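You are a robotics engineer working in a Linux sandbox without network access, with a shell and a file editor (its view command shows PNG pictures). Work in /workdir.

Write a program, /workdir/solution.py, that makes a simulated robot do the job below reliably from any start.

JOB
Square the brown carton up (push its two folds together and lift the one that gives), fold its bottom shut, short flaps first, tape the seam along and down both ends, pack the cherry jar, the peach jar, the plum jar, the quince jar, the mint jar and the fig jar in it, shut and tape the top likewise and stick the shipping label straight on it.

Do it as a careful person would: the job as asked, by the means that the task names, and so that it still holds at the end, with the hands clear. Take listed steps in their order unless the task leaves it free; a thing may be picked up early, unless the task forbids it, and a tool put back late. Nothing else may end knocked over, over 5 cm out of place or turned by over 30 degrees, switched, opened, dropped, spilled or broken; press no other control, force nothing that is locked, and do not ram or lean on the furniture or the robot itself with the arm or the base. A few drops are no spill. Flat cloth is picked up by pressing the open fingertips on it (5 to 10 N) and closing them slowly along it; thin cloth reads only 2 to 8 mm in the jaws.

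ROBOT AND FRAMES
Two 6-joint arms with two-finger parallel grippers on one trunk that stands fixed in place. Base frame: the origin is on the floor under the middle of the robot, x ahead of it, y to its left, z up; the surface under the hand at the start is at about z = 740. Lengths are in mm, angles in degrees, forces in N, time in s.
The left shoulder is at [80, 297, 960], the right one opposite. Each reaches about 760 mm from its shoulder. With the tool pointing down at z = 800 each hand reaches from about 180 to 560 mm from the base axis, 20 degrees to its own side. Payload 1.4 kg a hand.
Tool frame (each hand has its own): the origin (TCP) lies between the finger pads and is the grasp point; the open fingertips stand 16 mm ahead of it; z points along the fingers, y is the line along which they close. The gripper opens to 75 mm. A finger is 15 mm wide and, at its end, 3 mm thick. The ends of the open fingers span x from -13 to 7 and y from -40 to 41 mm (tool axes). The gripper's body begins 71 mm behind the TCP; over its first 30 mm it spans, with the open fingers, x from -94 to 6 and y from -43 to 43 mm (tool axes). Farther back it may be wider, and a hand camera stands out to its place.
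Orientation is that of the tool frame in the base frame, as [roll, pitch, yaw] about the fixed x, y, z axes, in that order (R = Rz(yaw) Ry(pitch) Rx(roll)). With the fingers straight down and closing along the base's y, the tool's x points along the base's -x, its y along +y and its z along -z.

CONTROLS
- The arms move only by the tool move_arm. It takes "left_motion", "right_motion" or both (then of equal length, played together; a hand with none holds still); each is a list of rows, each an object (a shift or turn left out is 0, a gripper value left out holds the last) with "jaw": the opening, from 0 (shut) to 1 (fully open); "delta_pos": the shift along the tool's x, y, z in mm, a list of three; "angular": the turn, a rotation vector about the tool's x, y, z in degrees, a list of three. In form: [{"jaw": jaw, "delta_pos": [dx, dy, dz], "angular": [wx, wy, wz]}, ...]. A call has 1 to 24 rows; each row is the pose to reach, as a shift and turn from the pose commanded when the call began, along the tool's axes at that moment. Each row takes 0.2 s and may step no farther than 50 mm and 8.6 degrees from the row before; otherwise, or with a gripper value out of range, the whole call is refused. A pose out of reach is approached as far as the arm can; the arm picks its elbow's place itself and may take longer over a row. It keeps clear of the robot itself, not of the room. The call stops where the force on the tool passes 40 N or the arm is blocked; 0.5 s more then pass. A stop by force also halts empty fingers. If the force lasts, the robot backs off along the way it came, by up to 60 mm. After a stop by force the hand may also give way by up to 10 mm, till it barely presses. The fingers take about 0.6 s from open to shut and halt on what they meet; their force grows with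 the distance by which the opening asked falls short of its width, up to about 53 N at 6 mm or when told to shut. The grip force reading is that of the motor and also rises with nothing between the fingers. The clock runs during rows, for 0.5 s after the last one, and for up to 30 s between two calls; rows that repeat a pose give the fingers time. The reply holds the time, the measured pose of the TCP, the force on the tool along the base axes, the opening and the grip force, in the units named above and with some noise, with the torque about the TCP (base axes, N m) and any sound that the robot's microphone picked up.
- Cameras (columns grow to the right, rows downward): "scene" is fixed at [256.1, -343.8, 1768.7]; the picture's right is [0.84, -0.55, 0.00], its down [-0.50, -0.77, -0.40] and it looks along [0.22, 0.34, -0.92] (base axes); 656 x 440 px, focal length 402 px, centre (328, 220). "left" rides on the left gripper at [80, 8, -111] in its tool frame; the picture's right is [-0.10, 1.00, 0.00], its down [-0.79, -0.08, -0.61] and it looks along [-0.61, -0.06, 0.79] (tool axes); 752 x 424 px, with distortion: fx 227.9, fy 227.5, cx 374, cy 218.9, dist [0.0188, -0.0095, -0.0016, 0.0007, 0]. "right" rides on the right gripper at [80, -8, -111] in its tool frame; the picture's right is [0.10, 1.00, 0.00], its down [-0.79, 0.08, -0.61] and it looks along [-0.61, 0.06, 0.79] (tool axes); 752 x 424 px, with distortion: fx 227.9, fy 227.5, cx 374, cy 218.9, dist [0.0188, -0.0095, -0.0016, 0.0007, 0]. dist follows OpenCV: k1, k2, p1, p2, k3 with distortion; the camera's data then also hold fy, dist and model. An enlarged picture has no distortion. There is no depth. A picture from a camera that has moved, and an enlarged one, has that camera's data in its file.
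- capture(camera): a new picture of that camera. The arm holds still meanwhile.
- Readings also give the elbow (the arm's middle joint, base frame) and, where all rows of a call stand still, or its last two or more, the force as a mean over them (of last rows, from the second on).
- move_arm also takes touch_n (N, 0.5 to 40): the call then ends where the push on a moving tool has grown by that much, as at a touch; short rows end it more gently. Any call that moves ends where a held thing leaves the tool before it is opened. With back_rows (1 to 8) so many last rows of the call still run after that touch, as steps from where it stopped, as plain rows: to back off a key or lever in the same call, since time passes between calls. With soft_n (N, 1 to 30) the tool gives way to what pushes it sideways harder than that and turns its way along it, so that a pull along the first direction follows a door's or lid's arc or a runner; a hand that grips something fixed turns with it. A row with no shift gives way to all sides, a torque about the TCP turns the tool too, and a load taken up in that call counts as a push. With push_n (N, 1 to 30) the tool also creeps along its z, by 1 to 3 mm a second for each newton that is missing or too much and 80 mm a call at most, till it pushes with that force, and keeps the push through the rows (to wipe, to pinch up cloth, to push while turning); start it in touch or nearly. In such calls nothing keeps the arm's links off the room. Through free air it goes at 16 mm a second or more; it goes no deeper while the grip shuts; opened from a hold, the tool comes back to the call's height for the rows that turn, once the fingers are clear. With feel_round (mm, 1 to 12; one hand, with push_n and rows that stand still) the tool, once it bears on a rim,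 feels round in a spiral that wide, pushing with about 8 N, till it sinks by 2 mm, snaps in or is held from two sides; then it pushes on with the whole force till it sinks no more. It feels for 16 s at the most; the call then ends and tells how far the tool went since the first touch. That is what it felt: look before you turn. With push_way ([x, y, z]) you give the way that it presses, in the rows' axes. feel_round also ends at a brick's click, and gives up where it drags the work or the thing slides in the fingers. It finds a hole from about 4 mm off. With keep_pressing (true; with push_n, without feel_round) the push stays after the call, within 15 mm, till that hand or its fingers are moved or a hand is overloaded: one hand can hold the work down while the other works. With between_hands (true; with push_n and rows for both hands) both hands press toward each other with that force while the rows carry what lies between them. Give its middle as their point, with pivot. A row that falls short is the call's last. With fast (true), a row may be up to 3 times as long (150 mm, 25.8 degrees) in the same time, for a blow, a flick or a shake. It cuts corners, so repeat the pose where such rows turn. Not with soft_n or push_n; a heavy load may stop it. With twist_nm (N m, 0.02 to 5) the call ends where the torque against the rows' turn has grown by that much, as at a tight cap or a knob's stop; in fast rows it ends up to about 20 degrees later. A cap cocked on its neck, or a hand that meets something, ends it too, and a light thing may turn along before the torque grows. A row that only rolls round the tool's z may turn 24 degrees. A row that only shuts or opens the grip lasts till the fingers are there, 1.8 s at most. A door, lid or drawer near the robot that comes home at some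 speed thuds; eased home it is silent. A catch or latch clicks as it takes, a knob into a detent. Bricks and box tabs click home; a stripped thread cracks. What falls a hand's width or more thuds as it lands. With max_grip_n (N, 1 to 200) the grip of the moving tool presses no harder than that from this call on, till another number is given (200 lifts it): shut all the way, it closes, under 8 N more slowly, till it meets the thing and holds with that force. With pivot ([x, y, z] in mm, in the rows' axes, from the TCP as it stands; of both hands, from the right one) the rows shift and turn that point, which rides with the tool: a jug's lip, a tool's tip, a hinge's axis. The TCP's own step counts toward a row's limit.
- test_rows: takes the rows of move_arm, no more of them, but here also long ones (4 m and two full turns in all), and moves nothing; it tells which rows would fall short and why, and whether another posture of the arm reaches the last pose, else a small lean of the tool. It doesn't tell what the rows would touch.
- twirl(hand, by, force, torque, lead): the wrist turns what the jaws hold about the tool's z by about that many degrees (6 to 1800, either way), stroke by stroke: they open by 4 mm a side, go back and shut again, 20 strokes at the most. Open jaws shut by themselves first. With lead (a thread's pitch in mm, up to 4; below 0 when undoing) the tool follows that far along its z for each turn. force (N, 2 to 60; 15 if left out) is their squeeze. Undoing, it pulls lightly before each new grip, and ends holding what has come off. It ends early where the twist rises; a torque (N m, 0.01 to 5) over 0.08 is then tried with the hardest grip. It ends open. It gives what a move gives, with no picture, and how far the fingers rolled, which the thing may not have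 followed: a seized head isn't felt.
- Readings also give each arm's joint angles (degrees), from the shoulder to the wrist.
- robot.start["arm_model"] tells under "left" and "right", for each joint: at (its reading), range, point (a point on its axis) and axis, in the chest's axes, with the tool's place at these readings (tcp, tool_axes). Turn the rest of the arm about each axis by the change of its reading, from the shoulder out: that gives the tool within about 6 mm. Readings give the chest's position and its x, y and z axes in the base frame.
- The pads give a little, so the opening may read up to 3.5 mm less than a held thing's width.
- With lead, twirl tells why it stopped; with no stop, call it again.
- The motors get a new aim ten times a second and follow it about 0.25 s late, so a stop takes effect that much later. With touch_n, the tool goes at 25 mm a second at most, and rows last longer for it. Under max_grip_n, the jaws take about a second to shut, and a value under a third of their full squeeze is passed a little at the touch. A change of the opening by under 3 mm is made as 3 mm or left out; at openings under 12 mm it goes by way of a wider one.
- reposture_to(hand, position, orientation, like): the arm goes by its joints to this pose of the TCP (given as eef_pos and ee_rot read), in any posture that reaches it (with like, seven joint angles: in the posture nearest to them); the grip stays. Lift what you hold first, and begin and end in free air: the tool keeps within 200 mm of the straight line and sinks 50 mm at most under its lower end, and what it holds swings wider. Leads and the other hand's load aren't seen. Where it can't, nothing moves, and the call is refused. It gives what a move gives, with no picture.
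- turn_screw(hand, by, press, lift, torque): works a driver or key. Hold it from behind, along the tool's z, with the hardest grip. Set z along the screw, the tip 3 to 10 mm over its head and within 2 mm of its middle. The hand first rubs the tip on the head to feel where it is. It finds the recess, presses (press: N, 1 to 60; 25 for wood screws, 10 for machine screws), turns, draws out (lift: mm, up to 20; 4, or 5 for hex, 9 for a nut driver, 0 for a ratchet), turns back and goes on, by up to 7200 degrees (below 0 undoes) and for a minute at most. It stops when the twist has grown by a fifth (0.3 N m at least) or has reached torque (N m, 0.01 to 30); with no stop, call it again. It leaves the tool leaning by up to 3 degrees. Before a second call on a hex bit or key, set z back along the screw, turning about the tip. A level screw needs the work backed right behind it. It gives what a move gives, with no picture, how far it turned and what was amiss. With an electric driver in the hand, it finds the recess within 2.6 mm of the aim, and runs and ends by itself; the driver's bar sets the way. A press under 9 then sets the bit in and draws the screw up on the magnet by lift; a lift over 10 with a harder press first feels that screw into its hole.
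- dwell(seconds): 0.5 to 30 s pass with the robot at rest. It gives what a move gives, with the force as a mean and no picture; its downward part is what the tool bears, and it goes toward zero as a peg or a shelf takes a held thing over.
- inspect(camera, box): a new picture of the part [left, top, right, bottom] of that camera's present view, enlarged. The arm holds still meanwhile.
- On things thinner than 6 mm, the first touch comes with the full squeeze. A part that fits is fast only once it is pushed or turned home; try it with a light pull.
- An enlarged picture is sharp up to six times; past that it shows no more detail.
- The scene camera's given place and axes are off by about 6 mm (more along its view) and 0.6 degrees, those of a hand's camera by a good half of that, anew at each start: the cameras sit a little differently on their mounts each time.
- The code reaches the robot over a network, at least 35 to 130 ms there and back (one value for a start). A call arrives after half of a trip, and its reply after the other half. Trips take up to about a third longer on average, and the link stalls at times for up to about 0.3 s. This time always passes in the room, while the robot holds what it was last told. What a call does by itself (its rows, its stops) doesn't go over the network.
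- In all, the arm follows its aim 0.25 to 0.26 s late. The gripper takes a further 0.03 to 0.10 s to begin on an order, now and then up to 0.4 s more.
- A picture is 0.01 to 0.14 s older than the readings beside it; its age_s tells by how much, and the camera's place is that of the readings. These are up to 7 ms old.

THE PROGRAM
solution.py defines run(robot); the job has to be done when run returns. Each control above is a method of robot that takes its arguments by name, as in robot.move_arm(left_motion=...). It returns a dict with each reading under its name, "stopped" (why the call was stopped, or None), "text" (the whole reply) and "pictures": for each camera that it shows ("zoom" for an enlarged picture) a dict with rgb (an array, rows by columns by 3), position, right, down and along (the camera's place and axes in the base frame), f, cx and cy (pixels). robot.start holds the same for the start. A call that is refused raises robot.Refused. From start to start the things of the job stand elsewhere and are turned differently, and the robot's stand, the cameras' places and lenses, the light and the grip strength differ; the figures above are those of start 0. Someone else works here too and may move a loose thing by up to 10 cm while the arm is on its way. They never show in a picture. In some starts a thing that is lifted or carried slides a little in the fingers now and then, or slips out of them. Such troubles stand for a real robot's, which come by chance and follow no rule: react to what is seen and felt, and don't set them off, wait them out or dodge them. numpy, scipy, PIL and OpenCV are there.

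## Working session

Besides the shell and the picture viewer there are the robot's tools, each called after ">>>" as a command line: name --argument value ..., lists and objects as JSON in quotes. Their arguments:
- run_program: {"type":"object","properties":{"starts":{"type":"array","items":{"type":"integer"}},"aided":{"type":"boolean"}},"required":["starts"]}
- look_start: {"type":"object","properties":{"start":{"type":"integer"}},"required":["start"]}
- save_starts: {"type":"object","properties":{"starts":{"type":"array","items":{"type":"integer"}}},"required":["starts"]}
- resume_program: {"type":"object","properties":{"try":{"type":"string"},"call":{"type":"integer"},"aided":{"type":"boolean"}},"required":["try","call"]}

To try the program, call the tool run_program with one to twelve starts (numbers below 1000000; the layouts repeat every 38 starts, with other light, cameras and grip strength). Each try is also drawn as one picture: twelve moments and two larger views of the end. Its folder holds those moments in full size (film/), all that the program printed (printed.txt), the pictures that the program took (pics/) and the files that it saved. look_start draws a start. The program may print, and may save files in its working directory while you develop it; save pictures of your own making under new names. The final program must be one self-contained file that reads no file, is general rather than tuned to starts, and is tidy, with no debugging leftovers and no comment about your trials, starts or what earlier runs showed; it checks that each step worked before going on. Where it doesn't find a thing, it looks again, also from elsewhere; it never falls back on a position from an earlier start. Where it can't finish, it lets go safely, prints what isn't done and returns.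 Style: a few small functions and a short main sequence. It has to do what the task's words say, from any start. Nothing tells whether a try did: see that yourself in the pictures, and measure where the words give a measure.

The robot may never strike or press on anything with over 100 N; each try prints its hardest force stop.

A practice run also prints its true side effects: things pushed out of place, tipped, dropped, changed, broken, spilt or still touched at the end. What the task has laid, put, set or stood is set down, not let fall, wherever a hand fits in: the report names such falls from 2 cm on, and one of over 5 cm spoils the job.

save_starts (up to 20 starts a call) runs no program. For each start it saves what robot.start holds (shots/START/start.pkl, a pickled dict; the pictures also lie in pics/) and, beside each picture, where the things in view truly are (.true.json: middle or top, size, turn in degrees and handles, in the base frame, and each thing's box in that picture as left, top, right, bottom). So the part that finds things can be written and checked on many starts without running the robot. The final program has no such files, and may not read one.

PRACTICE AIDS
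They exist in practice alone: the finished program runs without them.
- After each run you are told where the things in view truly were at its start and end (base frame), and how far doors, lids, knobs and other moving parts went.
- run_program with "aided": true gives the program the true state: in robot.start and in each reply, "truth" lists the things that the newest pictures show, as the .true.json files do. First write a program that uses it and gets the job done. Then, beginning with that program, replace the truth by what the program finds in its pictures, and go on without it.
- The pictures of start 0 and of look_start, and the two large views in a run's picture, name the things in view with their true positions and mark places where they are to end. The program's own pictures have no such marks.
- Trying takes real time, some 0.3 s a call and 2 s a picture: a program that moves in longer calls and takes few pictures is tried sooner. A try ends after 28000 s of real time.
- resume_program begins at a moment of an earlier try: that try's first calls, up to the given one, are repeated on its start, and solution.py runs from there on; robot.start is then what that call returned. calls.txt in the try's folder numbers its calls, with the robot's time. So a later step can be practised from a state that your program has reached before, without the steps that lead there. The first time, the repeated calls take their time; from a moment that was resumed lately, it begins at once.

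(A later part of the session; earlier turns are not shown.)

```bash
cd /workdir/src; wc -l *.py; ls ../runs | tail -12
```

```text
    12 a1.py
    19 a2.py
    14 a3.py
   173 arms.py
    14 b.py
   117 dev.py
    42 dry.py
    10 ed.py
   166 fetch.py
   133 fold.py
   196 geo.py
     9 m.py
    65 main.py
    46 o.py
   112 pack.py
   140 plan.py
   119 room.py
   185 shift.py
   197 sight.py
   152 square.py
   115 survey.py
    90 tape.py
   149 things.py
     8 v.py
    18 w.py
    22 x1.py
    22 x2.py
    10 x3.py
     1 x4.py
    28 x5.py
    17 x6.py
    32 x7.py
    22 x8.py
    25 x9.py
  2480 total
095_start31
096_start12
096_start13
096_start17
096_start19
096_start2
096_start22
096_start36
096_start7
097_start12
097_start19
097_start7
```

```bash
cd /workdir/src; cat room.py fetch.py
```

```text
# ---------------------------------------------------------------- the room

def likeliest(views, thing, shifts, offsets):
    """The state among these shifts that lays the thing's rim best on the views, and how well it does."""
    borne, shown = contrast(views, thing, moves_about(vec(*thing.state[:2], 0), shifts * (1, 1, 0), shifts * Z), offsets)
    score = borne / (shown + shown.max() / 8 + 1)
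    return thing.state + shifts[score.argmax()], score.max()


def pinpoint(views, thing):
    """Fits the thing, whose state is nearly right, to the views that show it well. Returns the best support."""
    n, best = len(thing.state), 0.0
    doubt = np.diag(np.r_[thing.spread(), np.zeros(48)] ** 2)
    for view in views:
        x, after, support = refine(view, thing, doubt)
        if support > 0.5:
            thing.state, doubt = thing.state + x[:n], after
        best = max(best, support)
    return best


def refind(views, thing, wide=False):
    """Fits a known thing anew, where it was, moved off by a hand's width or, if wide, more. Returns its support, or 0 if it is not seen."""
    before, fits = thing.state, []
    for radius, swing, step in ((12, 6, 4), (120, thing.swing, 8), (240, 90, 13))[:2 + wide]:
        thing.state = before + np.r_[search(views, thing, radius, swing, step), np.zeros(len(before) - 3)]
        fits.append((pinpoint(views, thing), thing.state))
        if fits[-1][0] > 0.8:
            break
    support, thing.state = max(fits + [(0.6, before)], key=lambda fit: fit[0])
    return support * (support > 0.6)


def lid_scores(views, spots):
    """How much a pale lid with a golden rim all round seems to lie over each spot."""
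    ring, tops = disc(0, 0, 0, 1), np.column_stack([spots, np.full(len(spots), TABLE + LID)])
    borne = shown = 0
    for view in views:
        ray = view.camera()[:3, 3] - tops
        (inner, seen), (rim, also) = [view.sample(view.rgb, tops[:, None] + r * ring) for r in (11, 21)]
        signs = np.clip([(inner[..., 2] - rim[..., 2]) / (inner[..., 2] + rim[..., 2] + 20) / 0.18,
                         (rim[..., 0] - rim[..., 2]) / (rim.sum(-1) + 20) / 0.1 + 0.9,
                         (inner.min(-1) / (inner.max(-1) + 20) - 0.4) / 0.12], -1, 1).min(0)
        weight = (500 * ray[:, 2] / norm(ray, axis=1) ** 2) ** 2 * (seen & also).all(1)
        borne, shown = borne + weight * (signs.mean(1) - 0.7 * signs.std(1)), shown + weight
    return borne / (shown + 0.5)


class Room:
    """The table and what is known to stand on it."""
    SPOTS = grid(np.arange(150, 850, 5), np.arange(-700, 700, 5))

    def __init__(self):
        self.carton = self.gun = self.gun_home = self.gun_park = self.label = self.board = self.rim = None
        self.jars, self.packed, self.lifted, self.kept = [], [], [], []

    def things(self):
        return [thing for thing in (self.carton, self.gun, self.label, self.board, *self.jars) if thing and thing not in self.lifted]

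    def clearance(self, points, but=(), radii=0):
        """How far each set of points, or balls, keeps from all things but these."""
        return np.min([(distance(points, *part) - radii).min(-1) for thing in self.things() if thing not in but for part in thing.solids()], 0)

    def inland(self, points):
        """How far each point lies inside the table's edge."""
        along = unit(np.roll(self.rim, -1, 0) - self.rim)
        d = points[..., None, :2] - self.rim
        return (along[:, 0] * d[..., 1] - along[:, 1] * d[..., 0]).min(-1)

    def vacant(self, points):
        """How far each point lies inside the table's edge and off what is kept free."""
        return np.min([self.inland(points), *[distance(points, *part) - 40 for part in self.kept]], 0)

    def find_table(self, views):
        samples = [view.sample(tint(view, 'teal'), np.column_stack([self.SPOTS, np.full(len(self.SPOTS), TABLE)])) for view in views]
        teal, seen = sum((shade > 0) & seen for shade, seen in samples), sum(seen for _, seen in samples)
        top = cv2.morphologyEx(((teal > 0.75 * seen) & (teal > 0)).reshape(140, -1).astype(np.uint8), cv2.MORPH_OPEN, np.ones((5, 5)))
        self.rim = cv2.approxPolyDP(cv2.convexHull(self.SPOTS[top.ravel() > 0].astype('f4')), 5, True)[:, 0].astype(float)

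    def find_fixtures(self, views):
        """Looks for those of the gun, the label and the sheet that are not yet found."""
        def found(thing, bounds, steps, offsets):
            thing.state, score = likeliest(views, thing, spread(bounds, steps), offsets)
            return thing if score > 0.28 and pinpoint(views, thing) > 0.7 else None

        self.board = self.board or found(Board((680, 0, 0)), (220, 300, 40), (14, 20, 5), (12, 25))
        self.label = self.label or found(Label((550, 0, 0)), (290, 640, 60), (13, 13, 15), (7, 14))
        self.gun = self.gun or found(Gun(likeliest(views, Hub((450, 0, 0)), spread((320, 650, 0), (8, 8, 1)), (6, 10))[0]), (8, 8, 180), (4, 4, 2), (5, 9))

    def likeliest_lid(self, views, spots, but=()):
        """The free one of these spots over which the views best show a lid, and how well they do."""
        spots = spots[(self.inland(spots) > 10) & (self.clearance(np.column_stack([spots, np.full(len(spots), TABLE + 5)])[:, None], but) > 15)]
        if not len(spots):
            return None, 0
        spots = spots[lid_scores(views, spots).argmax()] + spread((5, 5), (1, 1))
        scores = lid_scores(views, spots)
        return spots[scores >= scores.max() - 0.1].mean(0), scores.max()

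    def find_jars(self, views, count):
        while len(self.jars) < count:
            spot, score = self.likeliest_lid(views, self.SPOTS)
            if score < 0.22:
                break
            self.jars.append(Jar((*spot, 0)))

    def renew(self, views, thing, hidden_stays=False):
        """Finds a known thing anew; returns whether the views show it. With hidden_stays, a jar whose place is hidden is not sought elsewhere."""
        if thing not in self.jars:
            return refind(views, thing)
        for radius, least in ((12, 0.25), (140, 0.4)):
            spot, score = self.likeliest_lid(views, thing.state[:2] + spread((radius, radius), (3, 3)), [thing])
            if score > least:
                thing.state = vec(*spot, thing.state[2])
                return True
            if score > -0.05 and radius == 12 and hidden_stays:
                break
        return False


# ---------------------------------------------------------------- picking up and putting down

def locate(cell, side, thing):
    """Finds a thing anew from where the hand is, else from elsewhere."""
    for distance in (None, 330, 420):
        view = cell.look(side, vec(*thing.state[:2], TABLE + 40), distance) if distance else cell.view(side)
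        if cell.room.renew([view], thing):
            return
    raise Trouble(f'the {thing.name} was not found')


def take(cell, side, thing, choose):
    """Picks a thing up with the grip that choose gives for its present place. Returns the tool's pose in the thing's frame."""
    arm = cell.arm[side]
    for _ in range(4):
        T = choose()
        cell.travel(side, raised(T, 70), jaw=thing.opening)
        grip = inv(thing.pose()) @ T
        locate(cell, side, thing)
        if norm(gap(cell.goal(side), raised(thing.pose() @ grip, 70))[:3]) < 12:
            T = thing.pose() @ grip
            cell.go(side, raised(T, 40), T, step=14, hold=1)
            grip = grip @ nudged(np.eye(4), gap(np.eye(4), inv(T) @ arm.true()) * (1, 0, 1, 0, 1, 0))
            if abs(cell.grip(side, 0) - thing.width) > 6:
                raise Trouble(f'the {thing.name} is not in the fingers')
            cell.load(side, thing, grip)
            cell.go(side, raised(T, 12), step=8)
            return grip
    raise Trouble(f'the {thing.name} does not keep still')


def check_gun(cell):
    """Finds out how the gun has shifted in the fingers. Returns whether it could be seen."""
    arm, view = cell.arm[RIGHT], cell.view(RIGHT)
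    gun, states = HeldGun(arm.true(), arm.grip), spread((20, 0, 0, 36), (2, 1, 1, 2))
    borne, shown = contrast([view], gun, np.array([gun.pose(state) for state in states]) @ inv(gun.pose()), (2, 4))
    gun.state = states[(borne / (shown + 20)).argmax()]
    change, _, support = refine(view, gun, np.diag(np.r_[5, 3, 2, 6, np.zeros(48)] ** 2), reaches=(14, 10, 6, 4, 3, 2, 2))
    cell.fit = gun.state + change[:4], support
    if support > 0.6:
        cell.room.lifted.remove(arm.thing)
        cell.load(RIGHT, arm.thing, inv(gun.pose(gun.state + change[:4])) @ gun.tool)
    return support > 0.6


def put(cell, side, place):
    """Sets what the hand holds down at this x, y and yaw."""
    arm = cell.arm[side]
    cell.travel(side, raised(placed(*place) @ arm.grip, 70))
    if arm.thing is cell.room.gun:
        check_gun(cell)
    T = placed(*place) @ arm.grip
    if isinstance(arm.thing, Jar) and cell.touch_down(side, T, (62, 56, 50)) > 56:
        raise Trouble('something stands where the jar is to go')
    cell.go(side, raised(T, 12), step=10)
    cell.go(side, raised(T, -1), step=5, hold=1)
    cell.release(side, place, arm.thing.opening)
    cell.go(side, raised(T, 70), step=18)


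def follow_jars(cell, side):
    """Looks whether the jars on the table are still where they are thought to be."""
    jars = [jar for jar in cell.room.jars if jar not in cell.room.lifted]
    if jars:
        views = [cell.look(side, vec(*np.mean([jar.state[:2] for jar in jars], 0), TABLE + 40), 380)]
        for jar in jars:
            cell.room.renew(views, jar, True)


def jar_grips(side, spot, leans):
    azimuth = bearing(spot[:2] - SHOULDER[side][:2])
    ways = [(lean, yaw) for lean in leans for yaw in (range(-105, 106, 15) if lean == 0 else (-25, 0, 25))]
    return [pose((*spot[:2], TABLE + 55 - lean / 8), rot(Z, azimuth + yaw) @ rot(Y, -lean) @ DOWN) for lean, yaw in ways], np.array(ways)


def jar_grip(cell, side, jar, leans=(0, 15, 30, 40, 50, 57, 64)):
    """The best grip on a jar, upright if that can be, and its ease."""
    grips, ways = jar_grips(side, jar.state, leans)
    best, ease = cell.easiest(side, [[T, raised(T, 70)] for T in grips], [jar], 68, ways[:, 0] / 10 + np.abs(ways[:, 1]) / 100, 9)
    return grips[best], ease


def astray(spots, spare=0):
    """How far jars at these spots are from the store left of the work, where the left hand can take them from above."""
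    reach = norm(spots[..., :2] - SHOULDER[LEFT][:2], axis=-1)
    return np.maximum(315 + 2 * spare - spots[..., 1], 0) / 3 + np.maximum(reach + spare - 445, 0)


def store_jar(cell, side):
    """Sets the jar in this hand down in the store, or as far toward it as the hand can."""
    jar, grip = cell.arm[side].thing, cell.arm[side].grip
    spots = grid(np.arange(240, 640, 15), np.arange(-100, 600 if side == LEFT else 140, 15), range(-75, 76, 15))
    spots[:, 2] -= bearing(grip[:3, 1]) - 90
    spots[:, 2] += bearing((spots - SHOULDER[side]).T)
    costs = astray(spots, 15) / 8 - np.minimum(spots[:, 1], 540) / 150 - spots[:, 0] / 300
    place, ease = cell.best_place(spots, TABLE, [(side, grip), (side, raised(grip, 70))], np.vstack([disc(0, 0, 30, 27), 30 * Z]), [jar], disc(0, 0, 0, 25), costs, 68, 9)
    put(cell, side, place if ease > 2 else jar.state)
    jar.moves += 1


def clear_jars(cell):
    """Stores the jars that stand in the way of the work or too far off to be packed."""
    while True:
        strays = [jar for jar in cell.room.jars if jar.moves < 3 and (astray(jar.state) > 0 or jar_grip(cell, LEFT, jar, (0,))[1] < 1)]
        eases = {(side, jar): min(jar_grip(cell, side, jar)[1], 7) - 5 * (side == RIGHT) - 3 * jar.moves + astray(jar.state) / 500 for side in SIDES for jar in strays}
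        if not eases:
            return
        side, jar = max(eases, key=eases.get)
        cell.rest(OTHER[side])
        take(cell, side, jar, lambda: jar_grip(cell, side, jar)[0])
        store_jar(cell, side)


# The gun is moved with the hand's camera toward its butt, but can only be worked with the camera toward its roller.
CARRY_GRIPS = [pose((-120 + 0.9 * lean, -27, 23), rot(Y, -lean) @ DOWN) for lean in (30, 20, 10, 0)]
WORK_GRIP = pose((-75.5, -27, 25), rot(Y, -21) @ DOWN @ rot(Z, 180))


def gun_grip(cell, grips, *places):
    """The one of these grips that best suits where the gun lies and these other places, and its ease."""
    options = [[raised(G @ grip, h) for G in (cell.room.gun.pose(), *places) for h in (0, 70)] for grip in grips]
    best, ease = cell.easiest(RIGHT, options, [cell.room.gun], 55, np.arange(len(grips)) / 2, 8)
    return options[best][0], ease


def take_gun(cell, grips, *places):
    return take(cell, RIGHT, cell.room.gun, lambda: gun_grip(cell, grips, *places)[0])


def shove_gun(cell):
    """Pushes the gun off from the robot by its roll."""
    gun = cell.room.gun
    way = [gun.pose() @ held((x, 4, z), rot(Z, 90) @ DOWN) for x, z in ((-68, 90), (-68, 25), (-5, 25), (-25, 25), (-25, 90))]
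    cell.travel(RIGHT, way[0], jaw=0)
    cell.go(RIGHT, *way[1:], step=10)
    gun.state[:2] = at(gun.pose(), 45 * X)[:2]
    locate(cell, RIGHT, gun)


def gun_park(cell, grips):
    """A place for the gun off to the right that suits these grips and the working grip."""
    gun, spots = cell.room.gun, grid(np.arange(200, 620, 15), np.arange(-660, -150, 15), range(-180, 180, 10))
    costs = np.maximum(at(frames(spots), gun.outline())[..., 1].max(1) + 400, 0) / 15
    needs = [(RIGHT, raised(grip, h)) for grip in grips + [WORK_GRIP] for h in (0, 70)]
    return cell.best_place(spots, TABLE, needs, gun.outline(), [gun], disc(0, 0, 0, 60), costs, 55, 12)[0]


def park_gun(cell):
    """Lays the gun out of the way, turned so that it can be taken for work."""
    if margin(RIGHT, cell.room.gun.pose() @ CARRY_GRIPS[-1]) < 0 and cell.room.gun.state[0] < 420:
        shove_gun(cell)
    grip = take_gun(cell, CARRY_GRIPS)
    cell.room.gun_park = gun_park(cell, [grip])
    put(cell, RIGHT, cell.room.gun_park)
    cell.rest(RIGHT)


def return_gun(cell):
    """Lays the gun back where it was, or as near there as the hand gets."""
    places = cell.room.gun_home.state + np.outer((0, 12, 24, 32), X)
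    place = places[np.minimum(margin(RIGHT, frames(places) @ np.array(CARRY_GRIPS)[:, None]).max(0), 2).argmax()]
    take_gun(cell, CARRY_GRIPS, placed(*place))
    put(cell, RIGHT, place)
    cell.rest()
```

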